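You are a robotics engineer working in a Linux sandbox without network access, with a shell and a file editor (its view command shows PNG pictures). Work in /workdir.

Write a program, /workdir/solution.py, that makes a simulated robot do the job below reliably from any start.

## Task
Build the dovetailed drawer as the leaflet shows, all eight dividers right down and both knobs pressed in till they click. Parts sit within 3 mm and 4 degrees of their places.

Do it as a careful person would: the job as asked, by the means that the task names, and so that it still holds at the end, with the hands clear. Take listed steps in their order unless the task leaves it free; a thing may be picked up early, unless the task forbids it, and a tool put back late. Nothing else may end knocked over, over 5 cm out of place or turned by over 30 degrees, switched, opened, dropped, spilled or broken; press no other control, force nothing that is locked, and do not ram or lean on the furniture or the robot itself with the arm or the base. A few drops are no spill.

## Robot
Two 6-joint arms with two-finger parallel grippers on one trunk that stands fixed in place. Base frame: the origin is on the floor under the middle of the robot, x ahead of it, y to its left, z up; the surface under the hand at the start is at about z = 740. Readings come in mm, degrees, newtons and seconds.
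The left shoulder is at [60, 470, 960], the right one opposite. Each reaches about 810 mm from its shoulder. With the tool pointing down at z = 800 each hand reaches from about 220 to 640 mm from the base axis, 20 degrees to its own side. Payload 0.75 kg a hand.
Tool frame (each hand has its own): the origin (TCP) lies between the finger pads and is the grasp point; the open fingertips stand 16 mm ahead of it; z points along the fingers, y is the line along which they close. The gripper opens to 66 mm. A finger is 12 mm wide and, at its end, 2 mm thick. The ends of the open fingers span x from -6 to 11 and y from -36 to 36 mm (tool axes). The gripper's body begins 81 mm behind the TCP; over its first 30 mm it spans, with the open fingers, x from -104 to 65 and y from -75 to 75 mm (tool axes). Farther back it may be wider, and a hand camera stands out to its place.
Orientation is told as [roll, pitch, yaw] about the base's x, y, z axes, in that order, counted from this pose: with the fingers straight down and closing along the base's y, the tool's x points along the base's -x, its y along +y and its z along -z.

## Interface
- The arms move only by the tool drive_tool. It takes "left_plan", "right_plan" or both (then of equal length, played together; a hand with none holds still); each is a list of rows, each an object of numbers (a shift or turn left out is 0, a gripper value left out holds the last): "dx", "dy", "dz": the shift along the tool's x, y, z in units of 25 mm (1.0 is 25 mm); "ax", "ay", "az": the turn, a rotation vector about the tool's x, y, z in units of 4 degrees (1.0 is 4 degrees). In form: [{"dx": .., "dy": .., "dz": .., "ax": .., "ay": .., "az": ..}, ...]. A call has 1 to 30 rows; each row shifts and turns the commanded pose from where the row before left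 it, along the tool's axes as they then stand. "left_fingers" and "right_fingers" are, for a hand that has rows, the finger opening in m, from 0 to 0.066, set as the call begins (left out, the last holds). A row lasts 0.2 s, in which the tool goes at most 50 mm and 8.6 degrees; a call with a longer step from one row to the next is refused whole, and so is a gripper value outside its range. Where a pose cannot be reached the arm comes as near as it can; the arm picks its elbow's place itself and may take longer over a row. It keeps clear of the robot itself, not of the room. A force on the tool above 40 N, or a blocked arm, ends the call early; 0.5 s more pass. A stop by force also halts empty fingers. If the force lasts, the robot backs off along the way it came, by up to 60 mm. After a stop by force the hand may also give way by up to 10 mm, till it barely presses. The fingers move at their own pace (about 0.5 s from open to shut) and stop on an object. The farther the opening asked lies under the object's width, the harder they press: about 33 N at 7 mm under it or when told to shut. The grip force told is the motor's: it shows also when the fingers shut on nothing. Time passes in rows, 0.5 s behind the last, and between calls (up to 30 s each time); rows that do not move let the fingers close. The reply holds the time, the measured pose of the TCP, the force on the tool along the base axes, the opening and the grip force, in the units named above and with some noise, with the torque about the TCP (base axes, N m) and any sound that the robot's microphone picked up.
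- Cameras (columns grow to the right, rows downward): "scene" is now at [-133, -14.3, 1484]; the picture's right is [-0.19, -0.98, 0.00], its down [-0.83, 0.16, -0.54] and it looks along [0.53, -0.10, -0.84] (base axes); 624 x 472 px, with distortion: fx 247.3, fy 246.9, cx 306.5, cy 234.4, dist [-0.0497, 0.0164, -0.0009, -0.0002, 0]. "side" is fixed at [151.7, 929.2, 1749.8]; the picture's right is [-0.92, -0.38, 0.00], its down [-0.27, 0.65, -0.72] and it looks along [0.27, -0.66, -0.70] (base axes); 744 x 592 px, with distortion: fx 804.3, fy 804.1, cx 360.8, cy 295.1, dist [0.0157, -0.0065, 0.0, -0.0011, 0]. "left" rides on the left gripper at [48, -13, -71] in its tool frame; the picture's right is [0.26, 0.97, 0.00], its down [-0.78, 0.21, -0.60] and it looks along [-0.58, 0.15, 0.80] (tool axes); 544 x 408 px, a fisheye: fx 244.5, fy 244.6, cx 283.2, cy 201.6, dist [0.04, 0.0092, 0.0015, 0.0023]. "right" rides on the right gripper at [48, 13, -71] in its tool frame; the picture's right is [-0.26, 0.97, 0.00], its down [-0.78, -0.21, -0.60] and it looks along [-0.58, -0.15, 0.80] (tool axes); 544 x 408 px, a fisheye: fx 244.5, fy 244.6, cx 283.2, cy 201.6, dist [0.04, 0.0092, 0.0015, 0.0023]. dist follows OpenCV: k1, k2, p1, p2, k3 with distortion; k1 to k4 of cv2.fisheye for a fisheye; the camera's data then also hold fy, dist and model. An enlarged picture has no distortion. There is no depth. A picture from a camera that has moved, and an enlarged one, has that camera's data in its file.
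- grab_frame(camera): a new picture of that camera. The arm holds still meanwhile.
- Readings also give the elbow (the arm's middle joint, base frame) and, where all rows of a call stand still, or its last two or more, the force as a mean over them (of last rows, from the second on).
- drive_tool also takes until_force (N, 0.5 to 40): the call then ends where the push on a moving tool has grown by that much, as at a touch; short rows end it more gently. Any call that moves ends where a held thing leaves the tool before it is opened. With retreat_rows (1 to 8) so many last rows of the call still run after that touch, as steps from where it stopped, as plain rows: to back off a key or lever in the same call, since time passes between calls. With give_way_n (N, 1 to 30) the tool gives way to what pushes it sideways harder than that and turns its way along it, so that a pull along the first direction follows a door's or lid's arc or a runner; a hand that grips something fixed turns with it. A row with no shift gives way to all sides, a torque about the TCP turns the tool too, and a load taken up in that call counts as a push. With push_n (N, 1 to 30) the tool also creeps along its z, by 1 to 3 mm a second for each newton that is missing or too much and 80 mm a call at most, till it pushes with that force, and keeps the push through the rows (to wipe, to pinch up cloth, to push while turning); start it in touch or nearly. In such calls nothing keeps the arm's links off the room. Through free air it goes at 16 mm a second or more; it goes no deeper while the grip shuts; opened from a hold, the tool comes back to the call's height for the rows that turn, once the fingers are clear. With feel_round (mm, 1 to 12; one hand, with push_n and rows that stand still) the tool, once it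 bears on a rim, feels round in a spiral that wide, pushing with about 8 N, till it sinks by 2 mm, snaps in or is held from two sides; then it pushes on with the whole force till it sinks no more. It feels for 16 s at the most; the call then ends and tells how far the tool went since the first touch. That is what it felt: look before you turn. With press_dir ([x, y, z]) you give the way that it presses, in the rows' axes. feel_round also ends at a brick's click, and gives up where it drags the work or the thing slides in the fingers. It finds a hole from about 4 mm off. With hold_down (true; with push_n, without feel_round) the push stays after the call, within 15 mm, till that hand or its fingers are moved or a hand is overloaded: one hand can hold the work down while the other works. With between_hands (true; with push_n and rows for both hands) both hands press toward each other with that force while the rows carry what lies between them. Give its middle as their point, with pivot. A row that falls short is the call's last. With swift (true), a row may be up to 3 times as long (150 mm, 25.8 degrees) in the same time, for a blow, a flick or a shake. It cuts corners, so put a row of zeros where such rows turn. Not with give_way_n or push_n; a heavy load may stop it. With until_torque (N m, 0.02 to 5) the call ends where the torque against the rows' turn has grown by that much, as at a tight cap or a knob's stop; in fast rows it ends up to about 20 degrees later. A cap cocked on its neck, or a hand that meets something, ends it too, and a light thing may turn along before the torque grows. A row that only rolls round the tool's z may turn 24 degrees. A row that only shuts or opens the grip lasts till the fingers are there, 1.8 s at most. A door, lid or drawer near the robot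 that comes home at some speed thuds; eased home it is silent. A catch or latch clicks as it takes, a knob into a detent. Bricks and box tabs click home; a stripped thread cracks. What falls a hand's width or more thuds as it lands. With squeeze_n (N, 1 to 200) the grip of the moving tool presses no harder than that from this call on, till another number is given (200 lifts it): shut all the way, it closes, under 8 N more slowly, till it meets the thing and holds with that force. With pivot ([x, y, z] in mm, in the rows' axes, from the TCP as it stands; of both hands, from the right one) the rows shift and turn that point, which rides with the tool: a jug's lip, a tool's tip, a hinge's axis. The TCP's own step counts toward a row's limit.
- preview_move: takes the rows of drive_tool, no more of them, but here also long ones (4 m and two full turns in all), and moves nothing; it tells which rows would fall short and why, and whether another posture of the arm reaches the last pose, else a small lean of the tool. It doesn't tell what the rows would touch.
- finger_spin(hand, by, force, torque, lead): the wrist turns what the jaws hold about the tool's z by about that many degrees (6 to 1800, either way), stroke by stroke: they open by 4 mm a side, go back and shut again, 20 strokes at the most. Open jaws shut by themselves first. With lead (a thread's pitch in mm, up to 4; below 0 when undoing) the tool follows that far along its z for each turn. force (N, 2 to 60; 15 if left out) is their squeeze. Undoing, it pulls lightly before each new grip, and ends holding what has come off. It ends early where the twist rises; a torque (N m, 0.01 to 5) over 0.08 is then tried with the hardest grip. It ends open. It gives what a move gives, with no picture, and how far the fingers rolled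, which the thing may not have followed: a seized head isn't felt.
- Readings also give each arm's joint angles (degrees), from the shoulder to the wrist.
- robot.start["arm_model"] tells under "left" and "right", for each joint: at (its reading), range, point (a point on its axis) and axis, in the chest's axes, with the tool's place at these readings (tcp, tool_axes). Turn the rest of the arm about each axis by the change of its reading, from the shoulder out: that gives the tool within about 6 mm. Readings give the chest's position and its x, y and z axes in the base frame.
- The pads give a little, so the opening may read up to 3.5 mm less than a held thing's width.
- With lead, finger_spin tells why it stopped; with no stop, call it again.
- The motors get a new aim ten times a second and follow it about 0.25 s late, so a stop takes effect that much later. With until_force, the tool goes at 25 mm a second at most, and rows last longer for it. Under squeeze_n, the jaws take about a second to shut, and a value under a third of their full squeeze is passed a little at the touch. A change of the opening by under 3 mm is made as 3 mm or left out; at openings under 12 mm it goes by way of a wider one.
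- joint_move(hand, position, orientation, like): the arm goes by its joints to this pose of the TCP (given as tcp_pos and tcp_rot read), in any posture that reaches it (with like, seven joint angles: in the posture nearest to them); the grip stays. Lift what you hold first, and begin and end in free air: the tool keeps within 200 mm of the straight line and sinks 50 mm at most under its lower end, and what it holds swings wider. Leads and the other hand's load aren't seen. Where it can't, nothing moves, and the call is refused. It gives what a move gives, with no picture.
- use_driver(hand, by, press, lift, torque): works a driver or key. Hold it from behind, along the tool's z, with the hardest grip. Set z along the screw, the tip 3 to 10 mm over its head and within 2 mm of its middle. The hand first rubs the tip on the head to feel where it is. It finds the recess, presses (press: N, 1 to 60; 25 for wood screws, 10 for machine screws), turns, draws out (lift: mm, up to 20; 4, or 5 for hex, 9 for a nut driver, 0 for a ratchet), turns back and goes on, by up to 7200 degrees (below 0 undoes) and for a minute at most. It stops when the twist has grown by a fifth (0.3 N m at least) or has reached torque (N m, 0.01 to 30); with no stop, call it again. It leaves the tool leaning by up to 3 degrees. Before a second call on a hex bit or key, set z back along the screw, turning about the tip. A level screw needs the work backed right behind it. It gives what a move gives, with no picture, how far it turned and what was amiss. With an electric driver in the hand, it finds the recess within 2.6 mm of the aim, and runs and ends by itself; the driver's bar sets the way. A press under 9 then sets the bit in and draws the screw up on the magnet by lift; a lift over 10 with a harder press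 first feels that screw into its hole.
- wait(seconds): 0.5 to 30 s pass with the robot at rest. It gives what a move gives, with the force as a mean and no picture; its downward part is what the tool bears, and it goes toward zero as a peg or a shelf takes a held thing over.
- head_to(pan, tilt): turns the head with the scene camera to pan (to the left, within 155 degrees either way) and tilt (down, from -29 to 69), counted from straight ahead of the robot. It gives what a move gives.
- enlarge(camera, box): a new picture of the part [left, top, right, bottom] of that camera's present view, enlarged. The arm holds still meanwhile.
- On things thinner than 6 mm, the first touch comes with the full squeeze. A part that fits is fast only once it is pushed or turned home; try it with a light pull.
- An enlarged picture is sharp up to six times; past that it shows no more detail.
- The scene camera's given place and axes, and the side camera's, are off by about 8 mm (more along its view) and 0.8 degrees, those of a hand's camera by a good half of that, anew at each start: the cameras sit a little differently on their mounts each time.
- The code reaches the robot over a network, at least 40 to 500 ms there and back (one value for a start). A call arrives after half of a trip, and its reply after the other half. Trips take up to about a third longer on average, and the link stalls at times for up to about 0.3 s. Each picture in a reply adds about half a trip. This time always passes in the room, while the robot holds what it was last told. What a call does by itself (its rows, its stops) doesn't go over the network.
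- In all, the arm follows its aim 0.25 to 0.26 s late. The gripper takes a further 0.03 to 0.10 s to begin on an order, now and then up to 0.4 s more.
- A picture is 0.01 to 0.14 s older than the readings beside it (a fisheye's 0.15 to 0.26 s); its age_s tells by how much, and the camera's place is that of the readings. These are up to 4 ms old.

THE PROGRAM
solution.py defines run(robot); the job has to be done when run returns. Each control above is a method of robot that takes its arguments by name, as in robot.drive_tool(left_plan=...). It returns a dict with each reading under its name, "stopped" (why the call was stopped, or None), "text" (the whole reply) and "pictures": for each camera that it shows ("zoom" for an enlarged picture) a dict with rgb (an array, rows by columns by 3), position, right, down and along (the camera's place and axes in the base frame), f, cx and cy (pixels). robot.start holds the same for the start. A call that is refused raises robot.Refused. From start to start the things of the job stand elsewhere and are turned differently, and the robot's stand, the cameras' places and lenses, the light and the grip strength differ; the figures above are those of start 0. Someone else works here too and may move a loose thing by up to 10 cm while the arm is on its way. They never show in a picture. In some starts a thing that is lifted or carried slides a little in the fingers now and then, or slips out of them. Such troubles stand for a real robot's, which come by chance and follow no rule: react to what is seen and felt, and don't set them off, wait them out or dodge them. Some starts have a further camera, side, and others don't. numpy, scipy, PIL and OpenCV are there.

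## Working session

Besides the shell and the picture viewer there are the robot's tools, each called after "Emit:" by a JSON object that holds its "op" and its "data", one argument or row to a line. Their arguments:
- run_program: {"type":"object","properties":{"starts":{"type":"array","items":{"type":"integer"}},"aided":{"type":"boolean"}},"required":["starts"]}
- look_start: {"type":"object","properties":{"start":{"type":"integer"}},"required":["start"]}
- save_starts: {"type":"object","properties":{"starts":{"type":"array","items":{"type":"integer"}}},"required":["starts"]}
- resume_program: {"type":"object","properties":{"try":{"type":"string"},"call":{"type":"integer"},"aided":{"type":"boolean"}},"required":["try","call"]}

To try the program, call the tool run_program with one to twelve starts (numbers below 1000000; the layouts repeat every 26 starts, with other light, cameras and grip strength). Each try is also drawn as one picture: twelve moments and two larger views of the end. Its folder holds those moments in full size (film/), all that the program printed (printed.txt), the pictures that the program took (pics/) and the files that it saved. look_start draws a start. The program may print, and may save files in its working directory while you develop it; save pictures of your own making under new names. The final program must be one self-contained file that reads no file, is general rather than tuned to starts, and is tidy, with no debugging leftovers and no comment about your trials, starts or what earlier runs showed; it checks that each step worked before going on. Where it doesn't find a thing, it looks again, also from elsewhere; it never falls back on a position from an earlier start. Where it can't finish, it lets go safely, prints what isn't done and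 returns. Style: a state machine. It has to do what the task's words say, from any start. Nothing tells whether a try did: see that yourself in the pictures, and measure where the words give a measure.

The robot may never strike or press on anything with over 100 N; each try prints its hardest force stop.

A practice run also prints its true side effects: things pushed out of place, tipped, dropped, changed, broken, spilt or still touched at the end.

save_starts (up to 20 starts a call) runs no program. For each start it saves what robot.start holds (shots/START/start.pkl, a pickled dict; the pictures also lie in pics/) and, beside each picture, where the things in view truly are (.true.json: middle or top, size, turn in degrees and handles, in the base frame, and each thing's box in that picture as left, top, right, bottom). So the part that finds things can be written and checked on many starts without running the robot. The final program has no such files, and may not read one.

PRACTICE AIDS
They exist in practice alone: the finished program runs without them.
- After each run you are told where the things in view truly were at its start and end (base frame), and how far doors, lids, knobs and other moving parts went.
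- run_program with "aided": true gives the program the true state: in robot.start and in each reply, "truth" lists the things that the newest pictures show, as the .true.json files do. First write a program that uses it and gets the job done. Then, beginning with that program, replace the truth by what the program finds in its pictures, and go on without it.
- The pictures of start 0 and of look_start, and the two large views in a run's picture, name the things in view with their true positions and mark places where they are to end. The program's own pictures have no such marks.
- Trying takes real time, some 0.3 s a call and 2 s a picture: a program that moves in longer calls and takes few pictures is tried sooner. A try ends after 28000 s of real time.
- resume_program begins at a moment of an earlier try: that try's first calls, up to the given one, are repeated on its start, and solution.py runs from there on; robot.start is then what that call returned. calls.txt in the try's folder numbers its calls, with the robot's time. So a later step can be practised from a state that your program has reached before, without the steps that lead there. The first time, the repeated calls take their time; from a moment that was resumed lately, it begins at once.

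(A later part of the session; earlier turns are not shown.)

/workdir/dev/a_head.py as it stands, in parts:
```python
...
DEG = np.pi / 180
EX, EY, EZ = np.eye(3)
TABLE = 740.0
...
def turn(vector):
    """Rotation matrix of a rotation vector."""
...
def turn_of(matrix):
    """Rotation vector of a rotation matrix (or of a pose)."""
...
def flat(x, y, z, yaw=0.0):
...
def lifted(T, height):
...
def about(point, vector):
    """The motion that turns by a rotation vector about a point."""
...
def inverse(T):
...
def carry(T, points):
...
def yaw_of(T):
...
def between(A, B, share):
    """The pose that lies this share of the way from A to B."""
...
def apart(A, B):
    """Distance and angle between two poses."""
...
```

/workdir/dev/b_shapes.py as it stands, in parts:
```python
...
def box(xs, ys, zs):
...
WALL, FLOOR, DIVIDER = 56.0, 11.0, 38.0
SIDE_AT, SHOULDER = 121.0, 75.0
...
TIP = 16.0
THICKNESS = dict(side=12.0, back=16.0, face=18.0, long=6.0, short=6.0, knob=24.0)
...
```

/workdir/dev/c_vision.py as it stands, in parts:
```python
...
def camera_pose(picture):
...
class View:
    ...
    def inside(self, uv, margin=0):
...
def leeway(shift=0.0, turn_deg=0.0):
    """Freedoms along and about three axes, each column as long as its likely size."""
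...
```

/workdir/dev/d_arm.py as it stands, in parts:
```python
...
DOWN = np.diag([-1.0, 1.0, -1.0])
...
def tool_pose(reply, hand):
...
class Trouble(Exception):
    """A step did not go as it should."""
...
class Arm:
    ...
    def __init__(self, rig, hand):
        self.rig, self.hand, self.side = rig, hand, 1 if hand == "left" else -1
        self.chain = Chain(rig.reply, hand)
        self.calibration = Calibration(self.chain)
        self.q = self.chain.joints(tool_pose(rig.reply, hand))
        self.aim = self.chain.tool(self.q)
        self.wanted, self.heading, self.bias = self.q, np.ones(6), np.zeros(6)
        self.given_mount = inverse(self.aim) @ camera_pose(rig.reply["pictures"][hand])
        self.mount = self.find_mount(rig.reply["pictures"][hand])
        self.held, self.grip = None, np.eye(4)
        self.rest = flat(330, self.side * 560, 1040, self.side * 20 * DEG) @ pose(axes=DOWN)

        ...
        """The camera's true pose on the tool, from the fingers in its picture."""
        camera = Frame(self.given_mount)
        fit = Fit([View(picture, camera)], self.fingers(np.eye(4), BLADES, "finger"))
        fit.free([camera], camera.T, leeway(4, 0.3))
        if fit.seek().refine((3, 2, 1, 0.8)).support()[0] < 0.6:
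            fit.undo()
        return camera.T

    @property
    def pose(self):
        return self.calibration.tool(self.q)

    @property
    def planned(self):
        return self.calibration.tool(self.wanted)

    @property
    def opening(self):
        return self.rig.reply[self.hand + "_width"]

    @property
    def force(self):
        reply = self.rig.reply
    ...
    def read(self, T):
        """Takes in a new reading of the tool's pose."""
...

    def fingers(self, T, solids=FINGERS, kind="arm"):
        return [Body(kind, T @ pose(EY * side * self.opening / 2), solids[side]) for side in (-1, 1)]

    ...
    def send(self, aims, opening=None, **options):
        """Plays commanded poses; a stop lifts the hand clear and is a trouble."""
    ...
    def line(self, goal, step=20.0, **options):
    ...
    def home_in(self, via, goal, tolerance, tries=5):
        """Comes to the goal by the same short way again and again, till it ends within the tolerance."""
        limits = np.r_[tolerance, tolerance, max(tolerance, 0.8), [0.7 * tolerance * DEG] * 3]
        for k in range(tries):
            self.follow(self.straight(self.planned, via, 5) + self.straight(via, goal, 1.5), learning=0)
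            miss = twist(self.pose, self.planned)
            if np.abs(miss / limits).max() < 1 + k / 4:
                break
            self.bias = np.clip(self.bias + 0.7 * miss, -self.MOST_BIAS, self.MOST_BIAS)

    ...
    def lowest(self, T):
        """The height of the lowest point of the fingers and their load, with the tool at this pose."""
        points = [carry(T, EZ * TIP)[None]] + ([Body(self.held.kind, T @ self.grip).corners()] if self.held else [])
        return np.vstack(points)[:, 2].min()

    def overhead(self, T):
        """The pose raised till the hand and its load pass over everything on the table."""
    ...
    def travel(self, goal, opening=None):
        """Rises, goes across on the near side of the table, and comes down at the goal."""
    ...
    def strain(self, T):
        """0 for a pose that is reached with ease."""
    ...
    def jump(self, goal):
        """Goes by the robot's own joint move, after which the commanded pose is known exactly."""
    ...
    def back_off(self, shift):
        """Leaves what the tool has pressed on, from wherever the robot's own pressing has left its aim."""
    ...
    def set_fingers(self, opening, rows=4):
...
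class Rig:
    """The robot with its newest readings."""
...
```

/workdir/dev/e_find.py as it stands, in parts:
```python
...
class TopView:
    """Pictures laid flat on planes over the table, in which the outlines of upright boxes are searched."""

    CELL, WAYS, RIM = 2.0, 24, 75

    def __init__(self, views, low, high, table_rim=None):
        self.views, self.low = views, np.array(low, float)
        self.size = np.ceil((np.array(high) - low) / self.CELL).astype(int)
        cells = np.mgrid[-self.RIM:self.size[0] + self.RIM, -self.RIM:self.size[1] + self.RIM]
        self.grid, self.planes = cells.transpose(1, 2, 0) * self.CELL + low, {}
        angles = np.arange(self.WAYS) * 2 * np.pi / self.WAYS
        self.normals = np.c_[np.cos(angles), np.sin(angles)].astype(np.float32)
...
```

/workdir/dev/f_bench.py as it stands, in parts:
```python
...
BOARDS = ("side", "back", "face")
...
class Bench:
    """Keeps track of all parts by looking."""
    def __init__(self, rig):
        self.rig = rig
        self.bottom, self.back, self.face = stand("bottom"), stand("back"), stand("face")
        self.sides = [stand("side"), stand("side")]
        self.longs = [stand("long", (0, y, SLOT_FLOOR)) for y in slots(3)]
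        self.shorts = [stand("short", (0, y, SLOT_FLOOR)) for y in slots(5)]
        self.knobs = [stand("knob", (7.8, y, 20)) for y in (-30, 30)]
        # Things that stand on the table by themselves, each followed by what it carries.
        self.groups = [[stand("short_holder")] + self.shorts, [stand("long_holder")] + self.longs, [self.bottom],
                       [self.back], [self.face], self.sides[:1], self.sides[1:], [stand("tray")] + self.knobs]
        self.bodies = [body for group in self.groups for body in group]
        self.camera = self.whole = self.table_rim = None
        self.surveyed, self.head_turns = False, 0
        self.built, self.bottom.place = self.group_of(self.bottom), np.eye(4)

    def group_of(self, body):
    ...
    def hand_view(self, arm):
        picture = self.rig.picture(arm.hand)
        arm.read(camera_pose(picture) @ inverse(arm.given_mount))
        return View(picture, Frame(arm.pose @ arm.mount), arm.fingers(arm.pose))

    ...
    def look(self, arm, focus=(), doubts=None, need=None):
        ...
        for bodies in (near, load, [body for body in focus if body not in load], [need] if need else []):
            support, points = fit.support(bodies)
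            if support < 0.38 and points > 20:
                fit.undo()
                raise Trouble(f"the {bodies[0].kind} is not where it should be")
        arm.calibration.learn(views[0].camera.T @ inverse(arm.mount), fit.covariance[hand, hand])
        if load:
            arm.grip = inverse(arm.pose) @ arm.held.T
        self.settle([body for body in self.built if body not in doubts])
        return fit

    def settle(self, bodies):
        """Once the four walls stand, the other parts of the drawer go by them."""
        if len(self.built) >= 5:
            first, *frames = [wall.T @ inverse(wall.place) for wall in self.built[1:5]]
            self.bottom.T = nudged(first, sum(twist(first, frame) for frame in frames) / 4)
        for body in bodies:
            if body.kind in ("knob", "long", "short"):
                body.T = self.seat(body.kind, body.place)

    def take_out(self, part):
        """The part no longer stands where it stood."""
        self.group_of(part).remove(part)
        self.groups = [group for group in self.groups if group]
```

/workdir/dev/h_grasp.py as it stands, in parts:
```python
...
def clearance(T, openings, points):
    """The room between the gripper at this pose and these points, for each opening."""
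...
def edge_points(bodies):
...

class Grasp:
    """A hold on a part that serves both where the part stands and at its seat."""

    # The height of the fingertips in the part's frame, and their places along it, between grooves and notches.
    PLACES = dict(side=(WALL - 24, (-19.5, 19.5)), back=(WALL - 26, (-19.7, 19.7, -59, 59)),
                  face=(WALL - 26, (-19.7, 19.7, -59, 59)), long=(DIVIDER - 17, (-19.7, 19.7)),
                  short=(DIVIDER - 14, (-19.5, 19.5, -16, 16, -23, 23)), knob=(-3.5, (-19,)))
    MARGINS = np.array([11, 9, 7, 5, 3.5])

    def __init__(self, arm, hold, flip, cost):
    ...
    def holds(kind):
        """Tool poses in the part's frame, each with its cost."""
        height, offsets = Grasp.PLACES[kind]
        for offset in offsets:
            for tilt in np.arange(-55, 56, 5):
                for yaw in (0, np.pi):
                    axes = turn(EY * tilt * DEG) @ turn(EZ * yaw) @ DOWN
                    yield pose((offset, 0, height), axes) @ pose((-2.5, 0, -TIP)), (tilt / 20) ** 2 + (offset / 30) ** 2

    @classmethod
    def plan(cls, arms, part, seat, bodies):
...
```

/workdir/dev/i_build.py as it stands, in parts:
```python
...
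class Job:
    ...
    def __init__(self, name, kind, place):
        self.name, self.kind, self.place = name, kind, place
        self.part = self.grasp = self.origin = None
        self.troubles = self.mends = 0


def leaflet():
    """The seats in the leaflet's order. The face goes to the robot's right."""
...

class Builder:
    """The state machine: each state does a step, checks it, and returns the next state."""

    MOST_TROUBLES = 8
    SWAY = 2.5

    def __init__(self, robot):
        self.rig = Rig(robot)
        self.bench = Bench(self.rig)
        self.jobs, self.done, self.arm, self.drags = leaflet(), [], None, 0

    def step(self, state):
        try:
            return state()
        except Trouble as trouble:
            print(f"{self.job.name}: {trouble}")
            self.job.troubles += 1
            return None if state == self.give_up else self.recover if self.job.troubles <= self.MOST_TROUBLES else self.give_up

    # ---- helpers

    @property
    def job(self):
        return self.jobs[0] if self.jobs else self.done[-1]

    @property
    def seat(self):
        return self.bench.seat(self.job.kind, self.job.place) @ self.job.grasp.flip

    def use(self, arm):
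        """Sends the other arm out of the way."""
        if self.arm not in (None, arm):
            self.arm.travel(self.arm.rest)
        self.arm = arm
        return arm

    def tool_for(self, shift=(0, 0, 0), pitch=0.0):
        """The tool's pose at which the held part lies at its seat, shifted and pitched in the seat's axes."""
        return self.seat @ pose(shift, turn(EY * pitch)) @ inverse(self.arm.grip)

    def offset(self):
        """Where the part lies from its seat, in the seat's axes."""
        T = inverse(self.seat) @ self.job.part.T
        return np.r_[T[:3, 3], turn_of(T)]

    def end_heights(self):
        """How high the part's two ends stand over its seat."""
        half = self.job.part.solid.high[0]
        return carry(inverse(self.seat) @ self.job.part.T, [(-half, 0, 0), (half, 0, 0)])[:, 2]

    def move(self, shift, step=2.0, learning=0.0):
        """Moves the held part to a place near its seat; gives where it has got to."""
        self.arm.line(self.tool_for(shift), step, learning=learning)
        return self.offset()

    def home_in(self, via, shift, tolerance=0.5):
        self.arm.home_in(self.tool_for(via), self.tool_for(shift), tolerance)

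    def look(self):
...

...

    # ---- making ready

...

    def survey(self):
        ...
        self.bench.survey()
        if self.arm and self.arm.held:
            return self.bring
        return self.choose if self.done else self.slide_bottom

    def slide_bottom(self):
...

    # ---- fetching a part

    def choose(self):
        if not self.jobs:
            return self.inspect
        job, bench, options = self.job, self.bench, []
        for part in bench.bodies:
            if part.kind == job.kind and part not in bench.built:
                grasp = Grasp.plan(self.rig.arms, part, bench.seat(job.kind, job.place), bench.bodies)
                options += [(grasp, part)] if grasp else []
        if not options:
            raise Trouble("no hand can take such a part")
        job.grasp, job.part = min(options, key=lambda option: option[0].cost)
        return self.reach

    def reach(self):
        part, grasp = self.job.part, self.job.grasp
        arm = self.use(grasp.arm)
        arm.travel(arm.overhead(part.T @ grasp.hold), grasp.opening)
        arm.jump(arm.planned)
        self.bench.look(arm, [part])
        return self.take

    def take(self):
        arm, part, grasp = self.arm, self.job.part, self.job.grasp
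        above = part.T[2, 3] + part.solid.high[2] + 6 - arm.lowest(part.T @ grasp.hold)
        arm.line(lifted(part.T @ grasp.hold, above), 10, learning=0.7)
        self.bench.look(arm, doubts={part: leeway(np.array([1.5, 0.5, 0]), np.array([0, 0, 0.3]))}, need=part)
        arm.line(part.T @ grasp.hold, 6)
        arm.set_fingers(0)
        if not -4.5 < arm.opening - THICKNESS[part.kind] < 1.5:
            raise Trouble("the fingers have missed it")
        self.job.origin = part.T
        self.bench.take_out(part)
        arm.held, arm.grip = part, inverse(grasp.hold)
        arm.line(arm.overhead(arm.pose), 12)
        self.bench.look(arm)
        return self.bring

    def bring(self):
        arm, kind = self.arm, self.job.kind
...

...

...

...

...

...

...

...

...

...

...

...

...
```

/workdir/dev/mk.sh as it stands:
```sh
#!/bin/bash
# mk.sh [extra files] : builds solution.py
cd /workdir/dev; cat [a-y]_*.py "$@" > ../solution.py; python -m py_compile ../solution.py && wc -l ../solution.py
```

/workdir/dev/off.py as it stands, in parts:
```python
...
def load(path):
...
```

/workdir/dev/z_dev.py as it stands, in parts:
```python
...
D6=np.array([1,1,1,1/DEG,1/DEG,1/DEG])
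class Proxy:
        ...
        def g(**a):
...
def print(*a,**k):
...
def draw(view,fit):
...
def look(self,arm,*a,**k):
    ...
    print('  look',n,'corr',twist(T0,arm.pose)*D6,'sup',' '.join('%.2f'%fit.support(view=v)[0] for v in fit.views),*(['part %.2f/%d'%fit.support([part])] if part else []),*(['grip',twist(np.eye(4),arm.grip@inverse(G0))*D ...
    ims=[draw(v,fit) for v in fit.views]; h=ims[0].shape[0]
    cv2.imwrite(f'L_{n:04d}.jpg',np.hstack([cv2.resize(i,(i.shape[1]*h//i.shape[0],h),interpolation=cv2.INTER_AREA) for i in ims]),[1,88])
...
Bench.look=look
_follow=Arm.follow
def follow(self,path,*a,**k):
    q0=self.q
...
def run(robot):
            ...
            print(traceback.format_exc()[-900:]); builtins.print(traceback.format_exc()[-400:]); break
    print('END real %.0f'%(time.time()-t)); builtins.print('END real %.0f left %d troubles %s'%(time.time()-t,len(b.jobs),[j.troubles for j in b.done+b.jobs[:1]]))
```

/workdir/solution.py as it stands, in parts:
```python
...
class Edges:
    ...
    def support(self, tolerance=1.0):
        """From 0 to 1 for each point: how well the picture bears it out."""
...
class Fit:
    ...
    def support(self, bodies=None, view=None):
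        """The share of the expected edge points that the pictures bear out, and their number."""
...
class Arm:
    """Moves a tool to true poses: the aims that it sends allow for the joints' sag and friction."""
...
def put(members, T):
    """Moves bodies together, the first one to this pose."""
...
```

```bash
cd /workdir; grep "checked\|pinch\|^the\|^knob\|^long\|^short" runs/030_start1/log.txt | cut -c1-120; n=$(grep -n "slide_board the face" runs/030_start1/log.txt | head -1 | cut -d: -f1); sed -n "$n,$((n+45))p" runs/030_start1/log.txt | cut -c1-190 | grep -v "^  look.*off \[.* [67][0-9]\.[0-9] "
```

```text
the far side: it is not home on the tongue
the far side: it is not home on the tongue
checked [-0.9 -0.9  0.1 -0.0  0.0 -0.6] [ 0.1  0.0]
checked [ 1.4  0.2  1.2 -0.0 -0.4  0.0] [ 0.6  1.7]
the back: it stands on the tails
the back: it stands on the tails
checked [-0.5 -1.0 -0.4 -0.0  0.1 -0.0] [-0.2 -0.6]
the face: it stands on the tails
the face: it stands on the tails
checked [ 0.4 -0.3  0.0  0.0  0.0  0.0] [ 0.1 -0.1]
checked [-1.9  0.0 -0.5 -0.0 -0.2  0.1] [-0.5 -0.5]
[274] pinch_knob knob 1 t=505 real=525
pinch 43.2
checked [-0.2 -0.2 -0.2  0.0  0.0  0.0] [-0.1 -0.2]
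checked [-1.9  0.1 -0.5 -0.0 -0.1 -0.2] [-0.5 -0.4]
[314] pinch_knob knob 2 t=588 real=590
pinch 43.2
checked [-0.2 -0.2 -0.1  0.0  0.1 -0.1] [-0.1 -0.1]
checked [-0.0 -0.1  0.1 -0.0 -0.0  0.0] [ 0.1  0.1]
checked [-0.5 -0.5 -0.4  0.0  0.2 -0.1] [-0.1 -0.7]
checked [-0.1 -0.0 -0.1  0.0 -0.0  0.1] [-0.1  0.0]
checked [ 0.6 -0.3 -0.0  0.0 -0.3 -0.1] [-0.4  0.3]
checked [ 0.1  0.4 -0.2  0.0 -0.0 -0.1] [-0.3 -0.2]
checked [ 0.5  0.3 -0.2  0.0 -0.1 -0.1] [-0.3 -0.1]
checked [-0.2  0.5 -0.4 -0.0 -0.0 -0.1] [-0.4 -0.3]
checked [-0.2  0.6 -0.3 -0.0 -0.3 -0.1] [-0.6  0.1]
[196] slide_board the face t=370 real=379
  move 197 r 3 miss [-0.2  0.9 -0.6  0.1  0.2 -0.2] F [ 3.0  2.0  2.0] w 17.5  off [-0.3 -5.9 64.5  0.1  0.2 -0.2]
  move 200 r 7 miss [ 0.3  0.4 -1.2  0.1  0.2 -0.2] F [-6.0 -8.0  0.0] w 17.5  off [ 0.2 -3.0 56.9  0.1  0.2 -0.2]
  move 201 r 8 miss [ 0.7  0.8  1.1  0.2 -0.2  0.3] F [-6.0 -8.0 -0.0] w 17.5  off [ 0.9 -2.7 59.0  0.2 -0.2  0.3]
  move 202 r 8 miss [-1.1 -0.8 -0.9 -0.5  0.2  0.0] F [ -8.0 -11.0  -1.0] w 17.5  off [-1.3 -4.6 57.1 -0.4  0.3  0.0]
  move 203 r 8 miss [ 0.1 -1.0 -1.1 -0.1 -0.0 -0.3] F [ -8.0 -11.0  -1.0] w 17.5  off [ 0.1 -4.6 56.9 -0.1 -0.0 -0.3]
  move 204 r 8 miss [ 0.6 -0.9  0.2  0.1 -0.1  0.0] F [-7.0 -9.0  0.0] w 17.5  off [ 0.7 -4.4 58.2  0.1 -0.1  0.0]
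  move 205 r 7 miss [ 2.7 -0.5  7.0  0.5 -0.4  0.0] F [ -8.0 -12.0  10.0] w 17.5  off [ 3.0 -1.2 55.9  0.5 -0.4  0.0]
  look 205 corr [ 0.8  0.5 -0.4  0.1 -0.1 -0.0] sup 0.75 0.79 part 0.75/666 grip [ 0.2  0.0 -0.0  0.1 -0.6 -0.1]  off [ 3.1 -0.8 55.7  0.6  0.1  0.0] 3s
the face: it stands on the tails
[207] recover the face t=391 real=404
  move 208 r 6 miss [ 0.2 -0.9 -2.0 -0.1  0.1  0.3] F [-1.0  0.0 -8.0] w 17.5  off [ 3.2 -1.9 78.3  0.5  0.1  0.3]
[209] bring the face t=396 real=407
  move 210 r 5 miss [ 0.6 -0.6 -2.3 -0.1  0.1 -0.1] F [10.0 12.0 -3.0] w 17.5  off [  0.5 -10.7  77.7  -0.1   0.1  -0.1]
[212] slide_board the face t=398 real=412
  move 213 r 3 miss [-0.4 -0.6 -0.9 -0.0  0.1 -0.2] F [ 2.0  0.0  2.0] w 17.5  off [-0.5 -7.5 64.1 -0.0  0.1 -0.2]
  move 216 r 7 miss [-0.5 -0.8 -1.0 -0.3  0.3  0.3] F [ -8.0 -11.0   0.0] w 17.5  off [-0.8 -4.6 57.1 -0.3  0.3  0.3]
  move 217 r 8 miss [ 0.3  0.5  1.5  0.1 -0.3 -0.2] F [-5.0 -7.0  0.0] w 17.5  off [ 0.6 -2.8 59.5  0.1 -0.3 -0.2]
  move 218 r 8 miss [ 0.4 -0.4 -0.2  0.0 -0.2 -0.2] F [ -7.0 -10.0  -0.0] w 17.5  off [ 0.6 -3.8 57.8  0.0 -0.2 -0.2]
  move 219 r 7 miss [ 0.3  0.3 -0.1  0.0 -0.2 -0.3] F [-7.0 -9.0  0.0] w 17.5  off [ 0.5 -0.6 48.8  0.0 -0.2 -0.3]
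  look 219 corr [ 0.7  0.4 -0.3  0.1 -0.0 -0.0] sup 0.73 0.81 part 0.73/665 grip [ 0.4  0.0  0.1  0.3 -2.1 -0.1]  off [ 0.1 -0.2 49.1  0.4  1.9 -0.1] 3s
the face: it stands on the tails
[221] recover the face t=413 real=430
  move 222 r 6 miss [-1.3 -0.5 -2.0 -0.2  0.1  0.0] F [-2.0 -1.0 -8.0] w 17.5  off [-1.4 -0.7 82.6  0.2  2.0 -0.1]
[223] bring the face t=418 real=434
  move 224 r 5 miss [-0.4  0.8 -1.6 -0.3  0.3 -0.2] F [10.0 12.0 -4.0] w 17.5  off [-0.7 -9.4 78.5 -0.3  0.4 -0.2]
[226] slide_board the face t=420 real=438
  move 227 r 3 miss [-0.9 -0.8 -2.1 -0.4  0.4 -0.2] F [-0.0 -2.0  1.0] w 17.5  off [-1.3 -8.1 63.0 -0.4  0.4 -0.2]
  move 230 r 7 miss [ 0.1 -0.9  0.7 -0.1  0.1 -0.2] F [-8.0 -9.0  2.0] w 17.5  off [-0.0 -4.4 58.7 -0.1  0.1 -0.2]
  move 231 r 8 miss [-0.4  1.0 -0.2  0.1  0.1 -0.1] F [ -7.0 -10.0   0.0] w 17.5  off [-0.4 -2.4 57.8  0.1  0.1 -0.1]
  move 232 r 8 miss [-0.4 -0.2  0.8 -0.0  0.1 -0.1] F [ -9.0 -11.0  -0.0] w 17.5  off [-0.5 -3.6 58.8 -0.0  0.1 -0.1]
  move 233 r 7 miss [ 1.1  0.6  0.9 -0.0 -0.4  0.1] F [-2.0 -5.0  2.0] w 17.5  off [ 1.4 -0.5 49.8 -0.0 -0.4  0.1]
  look 233 corr [ 0.5  0.3 -0.3  0.1 -0.1  0.1] sup 0.74 0.77 part 0.73/648 grip [-0.0 -0.0  0.1 -0.0 -0.0  0.0]  off [ 0.7 -0.4 49.5  0.1 -0.4  0.1] 3s
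  move 236 r 5 miss [-0.5  0.3  0.2 -0.2 -0.1  0.2] F [ 1.0  3.0  3.0] w 17.5  off [-0.4 -2.2 30.2 -0.2 -0.1  0.2]
  move 237 r 7 miss [-0.1 -0.1  1.8 -0.0 -0.3  0.2] F [ 2.0  4.0  3.0] w 17.5  off [ 0.1 -2.6  6.7 -0.0 -0.3  0.2]
  move 238 r 2 miss [ 0.4 -0.2  1.9 -0.0 -0.3  0.2] F [ 1.0  3.0  4.0] w 17.5  off [ 0.6 -2.7 -0.1 -0.1 -0.3  0.2]
  move 239 r 5 miss [ 1.2 -2.3  1.9 -0.2 -0.3  0.3] F [ -9.0 -12.0   5.0] w 17.5  off [ 1.4 -0.6 -0.2 -0.3 -0.3  0.3]
  look 239 corr [ 0.6  0.6 -0.3  0.1 -0.1  0.1] sup 0.69 0.80 part 0.70/598 grip [-0.0  0.0 -0.0  0.0 -0.5  0.1]  off [ 0.5 -0.4 -0.3 -0.1  0.2  0.1] 3s
[241] release the face t=445 real=469
  move 243 r 6 miss [ 2.0 -1.2  0.3  0.0 -0.4  0.3] F [-2.0 -2.0 -6.0] w 39.6 
[243] check the face t=451 real=473
```

```bash
cd /workdir; ls runs/030_start1 | grep -v "^ck_\|^lk_\|^L_"; cat runs/030_start1/printed.txt | head -30; ls runs/030_start1/film; du -sh runs; df -h /workdir | tail -1; n=$(grep -n "push_side the near" runs/030_start3/log.txt | head -1 | cut -d: -f1); sed -n "$n,$((n+9))p" runs/030_start3/log.txt | cut -c1-190
```

```text
calls.txt
film
film.png
log.txt
moves.txt
pics
printed.txt
solution.py
END real 1243 left 0 troubles [2, 0, 2, 2, 0, 0, 0, 0, 0, 0, 0, 0, 0, 0]
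00_0s.png
01_46s.png
02_83s.png
03_130s.png
04_188s.png
05_262s.png
06_410s.png
07_570s.png
08_741s.png
09_871s.png
10_1023s.png
11_1171s.png
659M	runs
/dev/vda        252G  2.3G   79G   3% /
[80] push_side the near side t=156 real=183
  move 81 r 8 miss [-0.6 -0.4 -0.5 -0.2  0.2 -0.1] F [ 0.0  4.0  4.0] w 11.3  off [  0.5 -16.8   8.5  -0.2  -0.2  -0.1]
  look 81 corr [-1.5 -0.4 -0.2 -0.3 -0.1  0.1] sup 0.73 0.74 part 0.69/632 grip [ 0.0 -0.0  0.1 -0.0  0.1  0.0]  off [  0.7 -17.7   8.1  -0.2  -0.5  -0.0] 2s
  move 84 r 6 miss [-0.2  0.3  0.3  0.1 -0.1  0.1] F [ -5.0 -11.0   3.0] w 11.3  off [ -0.4 -11.2   2.4   0.1   0.1   0.1]
  move 85 r 3 miss [-0.2  1.0  1.1  0.2 -0.1  0.1] F [ -4.0 -11.0   4.0] w 11.3  off [-1.2 -9.1 -0.0  0.1  0.2  0.1]
  move 86 r 8 miss [-3.7  2.4  1.0  0.5  0.1  0.1] F [ -7.0 -14.0   4.0] w 11.3  off [-3.1  1.4 -0.0 -0.0  0.5  0.1]
  look 86 corr [-0.9  0.6  0.3 -0.1 -0.1 -0.0] sup 0.72 0.78 part 0.70/635 grip [-0.1 -0.1 -0.0 -0.6  0.6  0.2]  off [-1.9 -5.8  0.1 -0.5 -0.2 -0.3] 2s
the near side: it is not home on the tongue
[88] recover the near side t=167 real=194
  move 89 r 7 miss [ 1.6  1.0  0.9  0.2 -0.1  0.1] F [ 6.0 12.0 -4.0] w 11.3  off [ -3.0 -20.1   1.0  -0.4   0.1  -0.2]
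```

```bash
cd /workdir/dev; cp i_build.py /tmp/i_build_030.py; python - <<'P'
import re
s=open('i_build.py').read()
head=s[:s.index('class Builder:')]
ready=s[s.index('    # ---- making ready'):s.index('    # ---- fetching a part')]
ready=ready.replace('''        if self.arm and self.arm.held:
            return self.bring
        return self.choose if self.done else self.slide_bottom
''','''        if self.arm and self.arm.held:
            return self.bring
        return self.choose if len(self.bench.built) > 1 else self.slide_bottom
''')
new=head+'''class Builder:
    """The state machine: each state does a step, checks it, and returns the next state."""

    MOST_TROUBLES, MOST_MENDS, MOST_DRAGS = 10, 3, 12
    SWAY = 2.5

    def __init__(self, robot):
        self.rig = Rig(robot)
        self.bench = Bench(self.rig)
        self.jobs, self.done, self.arm, self.drags, self.inspected = leaflet(), [], None, 0, False

    def step(self, state):
        try:
            return state()
        except Trouble as trouble:
            print(f"{self.job.name}: {trouble}")
            self.job.troubles += 1
            if state == self.give_up:
                return None
            return self.recover if self.job.troubles <= self.MOST_TROUBLES else self.give_up

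    # ---- helpers

    @property
    def job(self):
        return self.jobs[0] if self.jobs else self.done[-1]

    @property
    def seat(self):
        return self.bench.seat(self.job.kind, self.job.place) @ self.job.flip

    def use(self, arm):
        """Sends the other arm out of the way."""
        if self.arm not in (None, arm):
            self.arm.travel(self.arm.rest)
        self.arm = arm
        return arm

    def tool_for(self, shift=(0, 0, 0), pitch=0.0):
        """The tool's pose at which the held part lies at its seat, shifted and pitched in the seat's axes."""
        return self.seat @ pose(shift, turn(EY * pitch)) @ inverse(self.arm.grip)

    def offset(self):
        """Where the part lies from its seat, in the seat's axes."""
        T = inverse(self.seat) @ self.job.part.T
        return np.r_[T[:3, 3], turn_of(T)]

    def end_heights(self):
        """How high the part's two ends stand over its seat."""
        half = min(self.job.part.solid.high[0], SIDE_AT)
        return carry(inverse(self.seat) @ self.job.part.T, [(-half, 0, 0), (half, 0, 0)])[:, 2]

    def on_tails(self):
        """Whether the part is a board that has taken both tails; lifting it then would lift the drawer."""
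        return (self.job.kind in ("back", "face") and np.linalg.norm(self.offset()[:2]) < 8
                and self.end_heights().max() < WALL - 4)

    def move(self, shift, step=2.0, learning=0.0):
        """Moves the held part to a place near its seat; gives where it has got to."""
        self.arm.line(self.tool_for(shift), step, learning=learning)
        return self.offset()

    def home_in(self, via, shift, tolerance=0.5):
        self.arm.home_in(self.tool_for(via), self.tool_for(shift), tolerance)

    def look(self):
        """Looks at the held part and the drawer; gives where the part lies from its seat."""
        self.bench.look(self.arm, [self.job.part] + self.bench.built)
        return self.offset()

    def lower(self, heights, across=0.0):
        """Slides the held part down in stages, and wiggles it where it does not follow."""
        for height in heights:
            wiggle = ((0, 0), (0, 1.5), (0, -1.5), (2, 0), (-2, 0), (0, 0))
            if all(self.move((x, across + y, height), 4)[2] > max(height, 0) + 5 for x, y in wiggle):
                raise Trouble("it sticks on the way down")

    def approach(self, holds, opening):
        """Takes an empty hand over the easiest of these tool poses, which are in the seat's axes; gives it."""
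        seat, points = self.seat, edge_points([body for body in self.bench.bodies if body is not self.job.part])

        def cost(arm, hold):
            room = clearance(seat @ hold, [opening], points)[0]
            return (arm.strain(lifted(seat @ hold, 60)) + 16 * (1 + hold[2, 2]) + (max(0, 3 - room) / 2) ** 2
                    + 3 * (arm is not self.arm))

        arm, hold = min(((arm, hold) for arm in self.rig.arms for hold in holds), key=lambda option: cost(*option))
        self.use(arm).travel(arm.overhead(seat @ hold), opening)
        arm.jump(arm.planned)
        self.bench.look(arm, self.bench.built)
        return hold

'''+ready+'''    # ---- fetching a part

    def choose(self):
        if not self.jobs:
            return self.inspect
        job, bench = self.job, self.bench
        if job.part in bench.built:
            return self.revisit
        return self.plan_grasp([part for part in bench.bodies if part.kind == job.kind and part not in bench.built])

    def plan_grasp(self, parts):
        job, bench = self.job, self.bench
        options = [(Grasp.plan(self.rig.arms, part, bench.seat(job.kind, job.place), bench.bodies), part) for part in parts]
        options = [(grasp, part) for grasp, part in options if grasp]
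        if not options:
            raise Trouble("no hand can take it")
        job.grasp, job.part = min(options, key=lambda option: option[0].cost)
        return self.reach

    def reach(self):
        part, grasp = self.job.part, self.job.grasp
        arm = self.use(grasp.arm)
        arm.travel(arm.overhead(part.T @ grasp.hold), grasp.opening)
        arm.jump(arm.planned)
        self.bench.look(arm, [part])
        return self.take

    def take(self):
        arm, job, part, grasp = self.arm, self.job, self.job.part, self.job.grasp
        above = part.corners()[:, 2].max() + 6 - arm.lowest(part.T @ grasp.hold)
        arm.line(lifted(part.T @ grasp.hold, above), 10, learning=0.7)
        self.bench.look(arm, doubts={part: leeway(np.array([1.5, 0.5, 0]), np.array([0, 0, 0.3]))}, need=part)
        arm.line(part.T @ grasp.hold, 6)
        arm.set_fingers(0)
        if not arm.grips(part):
            raise Trouble("the fingers have missed it")
        self.bench.take_out(part)
        arm.held, arm.grip, job.flip = part, inverse(grasp.hold), grasp.flip
        if self.on_tails():
            return self.lower_board
        self.lift_out()
        self.bench.look(arm)
        return self.bring

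    def lift_out(self):
        """Lifts the held part; a side or a knob at its seat is first drawn back."""
        arm, outward = self.arm, dict(side=-EY, knob=-EX).get(self.job.kind)
        if outward is not None and np.linalg.norm(self.offset()[:3]) < 14:
            arm.line(pose(self.seat[:3, :3] @ outward * 16) @ arm.pose, 3, learning=0)
        arm.line(arm.overhead(arm.pose), 10, learning=0)

    def bring(self):
        arm, kind = self.arm, self.job.kind
        shift = dict(side=-20 * EY, knob=-30 * EX, back=-10 * EY, face=-10 * EY).get(kind, np.zeros(3))
        arm.travel(arm.overhead(self.tool_for(shift)))
        self.look()
        return dict(side=self.stand_side, back=self.start_board, face=self.start_board, knob=self.start_knob,
                    long=self.start_divider, short=self.start_divider)[kind]

    # ---- fitting it

    def stand_side(self):
        """Standing by itself, the side has its groove at just the tongue's height."""
        self.move((0, -16, 9), 10, 0.3)
        self.look()
        self.home_in((0, -15, 8), (0, -11, 3), 0.7)
        self.move((0, -10, -2), 1.5)
        return self.release

    def start_board(self):
        self.move((0, -5, WALL + 10), 6, 0.3)
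        self.look()
        self.home_in((0, -3.5, WALL + 10), (0, -0.6, WALL + 2.5))
        self.move((0, -0.2, WALL - 10), 1.5)
        self.look()
        if not self.on_tails():
            raise Trouble("it stands on the tails")
        return self.lower_board

    def lower_board(self):
        """On the way the board draws the sides out a little, as it would else catch on the bottom's edge."""
        self.lower([height for height in (36, 26) if height < self.offset()[2]] + [17], -0.5)
        corners = carry(inverse(self.seat) @ self.bench.bottom.T, box((-115, 115), (-SHOULDER, SHOULDER), [0]))
        gap = corners[:, 1].min() - self.job.part.solid.high[1]
        across = self.move((0, min(0, gap) - 3.5 - self.job.troubles % 3, 17), 1)[1] + 1.2
        self.move((0, across, 17), 1)
        self.lower((6, -2), across)
        self.move((0, 3, -1), 1)
        self.look()
        if self.end_heights().max() > 3:
            raise Trouble("it is not down")
        return self.release

    def start_divider(self):
        """One end goes first while the wrist sways, so that each end finds its groove under a light load."""
        arm, rim = self.arm, WALL - FLOOR
        lead = np.sign((self.seat[:3, 3] - arm.chain.shoulder) @ self.seat[:3, 0]) * (-1) ** (self.job.troubles // 2)

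        def swayed(along, sway, height):
            T = self.tool_for((along * lead, 0, rim + height), lead * 5 / self.job.part.solid.high[0])
            wrist = T[:3, 3] - arm.chain.palm * T[:3, 2]
            return about(wrist, self.seat[:3, 0] * sway * self.SWAY / (wrist[2] - TABLE - WALL)) @ T

        arm.line(swayed(-2, -1, 14), 6)
        self.look()
        arm.home_in(swayed(-2, -1, 14), swayed(-0.6, -1, 8), 0.8)
        for k, height in enumerate(range(5, -14, -3)):
            arm.line(swayed(np.interp(height, (-2, 2), (1.2, -0.6)), (-1) ** k, height), 1.0, learning=0)
            if self.offset()[2] > rim + height + 9:
                raise Trouble("it stands on the rim")
        self.look()
        if self.end_heights().max() > rim - 4:
            raise Trouble("one end stands on the rim")
        return self.lower_divider

    def lower_divider(self):
        self.lower((20, 8, -3))
        self.look()
        if self.end_heights().max() > 8:
            raise Trouble("it is not down")
        return self.release

    def start_knob(self):
        self.move((-22, 0, 5), 10, 0.3)
        for _ in range(2):
            self.look()
            self.home_in((-21, 0, 2), (-13, 0, 0))
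        self.move((0, 0, 0), 1.5)
        offset = self.look()
        if offset[0] < -5 or np.hypot(*offset[1:3]) > 2:
            raise Trouble("the peg has missed the hole")
        return self.release

    def release(self):
        arm, job = self.arm, self.job
        arm.set_fingers(job.grasp.release)
        arm.held, job.part.place, job.mends = None, job.place @ job.flip, 0
        self.bench.built.append(job.part)
        arm.line(arm.overhead(arm.pose), 10)
        return self.check

    # ---- checking it, and pushing it home

    def revisit(self):
        """Takes a hand back over a part that is in the drawer."""
        if apart(self.arm.pose, self.seat)[0] > 170:
            self.approach(leanings((0, 0, WALL)), self.arm.opening)
        return self.check

    def check(self):
        job, part, bench = self.job, self.job.part, self.bench
        if job.kind == "side":
            part.T, doubt = flat(*part.T[:2, 3], TABLE, yaw_of(part.T)), leeway(np.array([1.5, 3, 0]), np.array([0, 0, 1]))
        elif job.kind == "knob":
            doubt = leeway(np.array([5, 0.5, 0.5]), 1)
        else:
            doubt = leeway(np.array([1, 1, 3 + 0.6 * abs(self.offset()[2])]), np.array([0, 1.5, 0.4]))
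        bench.look(self.arm, bench.built, {part: doubt}, part)
        mend = self.mend_for(*self.offset()[:3])
        if mend is None:
            bench.confirm(part)
            self.done.append(self.jobs.pop(0))
            return self.choose
        job.mends += 1
        if mend == self.retake or job.mends > self.MOST_MENDS:
            return self.retake
        return mend

    def mend_for(self, along, across, height):
        """The state that brings a part home from where it lies; None if it is home."""
        kind = self.job.kind
        if kind == "side":
            return self.retake if abs(along) > 3 else self.push_wall if across < -1 or not self.job.mends else None
        if kind == "knob":
            return self.retake if along < -9 or np.hypot(across, height) > 3 else self.pinch_knob if along < -0.7 else None
        highest = self.end_heights().max()
        if highest > 2:
            return self.press_down if highest < self.job.part.solid.high[2] - 4 else self.retake
        return self.push_wall if kind == "face" and self.bench.slack() > 2.3 else None

    def push_wall(self):
        """One fingertip pushes low on the outside, while the other stays clear of what is inside."""
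        part = self.job.part
        height, roll = (8, 9) if part.kind == "side" else (28, 32)
        hold = self.approach(leanings((0, part.solid.low[1] + self.offset()[1] - 7, height), roll, 33), 66)
        arm, pushed = self.arm, pose(EY * (12 - self.offset()[1])) @ hold
        arm.line(lifted(self.seat @ hold, 12), 10, learning=0.7)
        arm.line(self.seat @ hold, 4)
        arm.line(self.seat @ pushed, 1.5, learning=0)
        arm.line(self.seat @ pose(-10 * EY) @ pushed, 3, learning=0)
        arm.line(arm.overhead(arm.planned), 10)
        part.T = self.seat @ pose(EX * self.offset()[0])
        return self.check

    def pinch_knob(self):
        """One finger goes inside the face and one behind the knob, so that the drawer isn't pushed along."""
        knob = self.job.part
        middle = (THICKNESS["face"] + self.offset()[0] + knob.solid.low[0]) / 2
        hold = self.approach([flat(middle, 0, 0, np.pi / 2) @ T for T in leanings((0, 0, -6))], 66)
        self.arm.line(self.seat @ hold, 6)
        self.arm.set_fingers(0, 6)
        self.arm.set_fingers(66)
        self.arm.line(self.arm.overhead(self.arm.planned), 10)
        knob.T = self.seat
        return self.check

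    def press_down(self):
        """The shut fingers press on the higher end, or near the middle."""
        part, (first, second) = self.job.part, self.end_heights()
        along = 19.5 if abs(first - second) < 3 else np.sign(second - first) * (58 if part.kind == "short" else 98)
        top = carry(inverse(self.seat) @ part.T, (along, 0, part.solid.high[2]))
        hold = self.approach([flat(*top, np.pi / 2) @ T for T in leanings((0, 0, 0))] + leanings(top), 0)
        self.arm.line(lifted(self.seat @ hold, 10), 10, learning=0.7)
        self.arm.line(self.seat @ hold, 3, learning=0)
        self.arm.send([self.arm.aim] * 15, push_n=15)
        part.T = between(part.T, self.seat, 0.7)
        self.arm.back_off(EZ * 90)
        return self.check

    def retake(self):
        print(f"{self.job.name}: it is not at its seat")
        self.job.troubles += 1
        return self.plan_grasp([self.job.part]) if self.job.troubles <= self.MOST_TROUBLES else self.give_up

    # ---- ending, and getting out of trouble

    def inspect(self):
        """Checks the boards, knobs and dividers once more, now that all are in; the face comes last."""
        if self.inspected:
            return self.finish
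        self.inspected, self.jobs, self.done = True, self.done[:3:-1] + self.done[2:4], self.done[:2]
        for job in self.jobs:
            job.mends = 0
        return self.choose

    def finish(self):
        self.use(None)
        print("The drawer is built.")
        return None

    def recover(self):
        """Takes the hand, with what it holds, out of the work the way it came; then tries again."""
        arm = self.arm
        if arm is None:
            return self.survey
        if arm.held and not arm.grips(arm.held):
            self.bench.groups.append([arm.held])
            arm.held = None
        if arm.held and self.on_tails():
            return self.lower_board if self.job.troubles % 3 else self.release
        if arm.held:
            self.lift_out()
        else:
            if arm.opening > 3 and arm.squeeze > 5:
                arm.set_fingers(arm.opening + 12)
            arm.line(arm.overhead(arm.pose), 6, learning=0)
        arm.jump(arm.planned)
        return self.bring if arm.held and self.job.troubles % 3 else self.survey

    def give_up(self):
        print("Not done: " + ", ".join(job.name for job in self.jobs))
        return None


def run(robot):
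    builder = Builder(robot)
    state = builder.begin
    while state:
        state = builder.step(state)
'''
new=new.replace('''        self.part = self.grasp = self.origin = None
''','''        self.part = self.grasp = None
        self.flip = np.eye(4)
''')
open('i_build.py','w').write(new)

s=open('h_grasp.py').read()
s=s.replace('''class Grasp:
''','''def leanings(point, roll_deg=0, aside=0):
    """Tool poses that put the fingertips on a point from above, leaning along x by different angles.

    With aside it is the tip of the open finger toward -y, and with roll the tool also points toward +y."""
    return [pose(point, turn(EX * roll_deg * DEG) @ turn(EY * tilt * DEG) @ turn(EZ * yaw) @ DOWN)
            @ pose((-2.5, aside * np.cos(yaw), -TIP)) for tilt in range(-55, 56, 5) for yaw in (0, np.pi)]


class Grasp:
''')
s=s.replace('''        for offset in offsets:
            for tilt in np.arange(-55, 56, 5):
                for yaw in (0, np.pi):
                    axes = turn(EY * tilt * DEG) @ turn(EZ * yaw) @ DOWN
                    yield pose((offset, 0, height), axes) @ pose((-2.5, 0, -TIP)), (tilt / 20) ** 2 + (offset / 30) ** 2
''','''        return [(hold, 16 * (1 + hold[2, 2]) + (offset / 30) ** 2) for offset in offsets for hold in leanings((offset, 0, height))]
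''')
open('h_grasp.py','w').write(s)

s=open('d_arm.py').read()
s=s.replace('''    @property
    def force(self):
        reply = self.rig.reply
        return np.array(reply.get(self.hand + "_mean force", reply[self.hand + "_contact_force"]))
''','''    @property
    def squeeze(self):
        return self.rig.reply[self.hand + "_finger_force"]

    def grips(self, part):
        return -4.5 < self.opening - THICKNESS[part.kind] < 1.5
''')
s=s.replace('''points = [carry(T, EZ * TIP)[None]] + (''','''points = [carry(T, box([0], (-33, 33), [TIP]))] + (''')
s=s.replace('''        self.given_mount = inverse(self.aim) @ camera_pose(rig.reply["pictures"][hand])
''','''        self.given_mount, self.pictures = inverse(self.aim) @ camera_pose(rig.reply["pictures"][hand]), 1
''')
s=s.replace('''    def fingers(self, T,''','''    def read_camera(self, T):
        """Takes in the camera's pose, which is newer than the last reading; the two agree on average."""
        self.pictures += 1
        seen = inverse(tool_pose(self.rig.reply, self.hand)) @ T
        self.given_mount = between(self.given_mount, seen, 1 / self.pictures)
        self.read(T @ inverse(self.given_mount))

    def fingers(self, T,''')
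s=s.replace("self.bias + 0.7 * miss","self.bias + 0.6 * miss")
open('d_arm.py','w').write(s)

s=open('f_bench.py').read()
s=s.replace("arm.read(camera_pose(picture) @ inverse(arm.given_mount))","arm.read_camera(camera_pose(picture))")
s=s.replace('''        self.settle([body for body in self.built if body not in doubts])
''','''        self.settle([body for body in self.confirmed if body not in doubts])
''')
s=s.replace('''        self.built, self.bottom.place = self.group_of(self.bottom), np.eye(4)
''','''        self.built, self.confirmed, self.bottom.place = self.group_of(self.bottom), set(), np.eye(4)
''')
s=s.replace('''        if len(self.built) >= 5:
            first,''','''        if self.face in self.confirmed:
            first,''')
s=s.replace('''    def take_out(self, part):
        """The part no longer stands where it stood."""
''','''    def confirm(self, part):
        """The part is home."""
        self.confirmed.add(part)
        if part.kind in BOARDS:
            part.T = flat(*part.T[:2, 3], TABLE, yaw_of(part.T))
        self.settle([part])

    def slack(self):
        """How much farther apart the back and the face stand than the bottom is wide."""
        return (inverse(self.face.T) @ self.back.T)[1, 3] - 2 * SHOULDER - (THICKNESS["back"] + THICKNESS["face"]) / 2

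    def take_out(self, part):
        """The part no longer stands where it stood."""
        self.confirmed.discard(part)
''')
open('f_bench.py','w').write(s)
s=open('e_find.py').read()
s=s.replace("CELL, WAYS, RIM = 2.0, 24, 75","CELL, WAYS, RIM = 2.0, 24, 90")
open('e_find.py','w').write(s)
P
grep -n "force" z_dev.py; python - <<'P'
import json,glob
f=sorted(glob.glob('/workdir/shots/0/pics/*.true.json'))[0]
d=json.load(open(f)); print(d.keys()); print(d['things'][0]); print([t['name'] for t in d['things']])
P
```

```text
71:        if VERBOSE: print('  move',self.rig.robot.n,self.hand[0],len(path),'miss',twist(self.calibration.tool(path[-1]),self.pose)*D6,'F',self.force.round(),'w',self.opening,status())
dict_keys(['time_s', 'things'])
{'name': 'oak drawer bottom', 'centre': [594.0, -27.0, 745.0], 'size': [240.0, 150.0, 11.0], 'yaw': -17.0, 'tilt': 0, 'foot_top_z': [740.0, 751.0], 'box': [155, 144, 225, 249]}
['oak drawer bottom', 'dovetailed side', 'dovetailed side', 'ash back board', 'walnut face board', 'long divider', 'long divider', 'long divider', 'short divider', 'short divider', 'short divider', 'short divider', 'short divider', 'turned knob', 'turned knob', 'wide grooved holder']
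```

```bash
cd /workdir/dev; python - <<'P'
s=open('i_build.py').read()
s=s.replace('''        arm.line(self.seat @ pushed, 1.5, learning=0)
        arm.line(self.seat @ pose(-10 * EY) @ pushed, 3, learning=0)
        arm.line(arm.overhead(arm.planned), 10)
        part.T = self.seat @ pose(EX * self.offset()[0])
''','''        arm.line(self.seat @ pushed, 1.5, learning=0)
        arm.line(self.seat @ pose(-12 * EY) @ pushed, 3, learning=0)
        arm.line(arm.overhead(arm.planned), 10)
        part.T = self.seat @ pose(EX * self.offset()[0])
        put(self.bench.built, pose(self.seat[:3, 1] * 2) @ self.bench.bottom.T)
''')
open('i_build.py','w').write(s)
s=open('z_dev.py').read()
s=s.replace("self.force.round()","np.round(self.rig.reply[self.hand+'_contact_force'])")
s=s.replace('''_follow=Arm.follow
''','''_mend=Builder.mend_for
def mend_for(self,*a):
    m=_mend(self,*a); print('checked',self.job.name,self.offset()*D6,self.end_heights(),'slack %.1f'%self.bench.slack() if self.job.kind=='face' else '','->',m and m.__name__); return m
Builder.mend_for=mend_for
_follow=Arm.follow
''')
s=s.replace('''    ims=[draw(v,fit)''','''    with open('groups.txt','a') as f: f.write(repr((n,[(g[0].kind,round(float(fit.support(g)[0]),2),fit.support(g)[1]) for g in self.groups if fit.support(g)[1]]))+'\\n')
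    ims=[draw(v,fit)''')
s=s.replace("builtins.print('END real %.0f left %d troubles %s'%(time.time()-t,len(b.jobs),[j.troubles for j in b.done+b.jobs[:1]]))","builtins.print('END real %.0f left %d'%(time.time()-t,len(b.jobs)),[(j.name,j.troubles) for j in b.done+b.jobs if j.troubles])")
open('z_dev.py','w').write(s)
P
echo 'STOP=lambda b,s: b.rig.robot.n>900 or len(b.done)>=4' > /tmp/x.py; ./mk.sh z_dev.py /tmp/x.py; python -m pyflakes ../solution.py 2>/dev/null | head
```

```text
1944 ../solution.py
```

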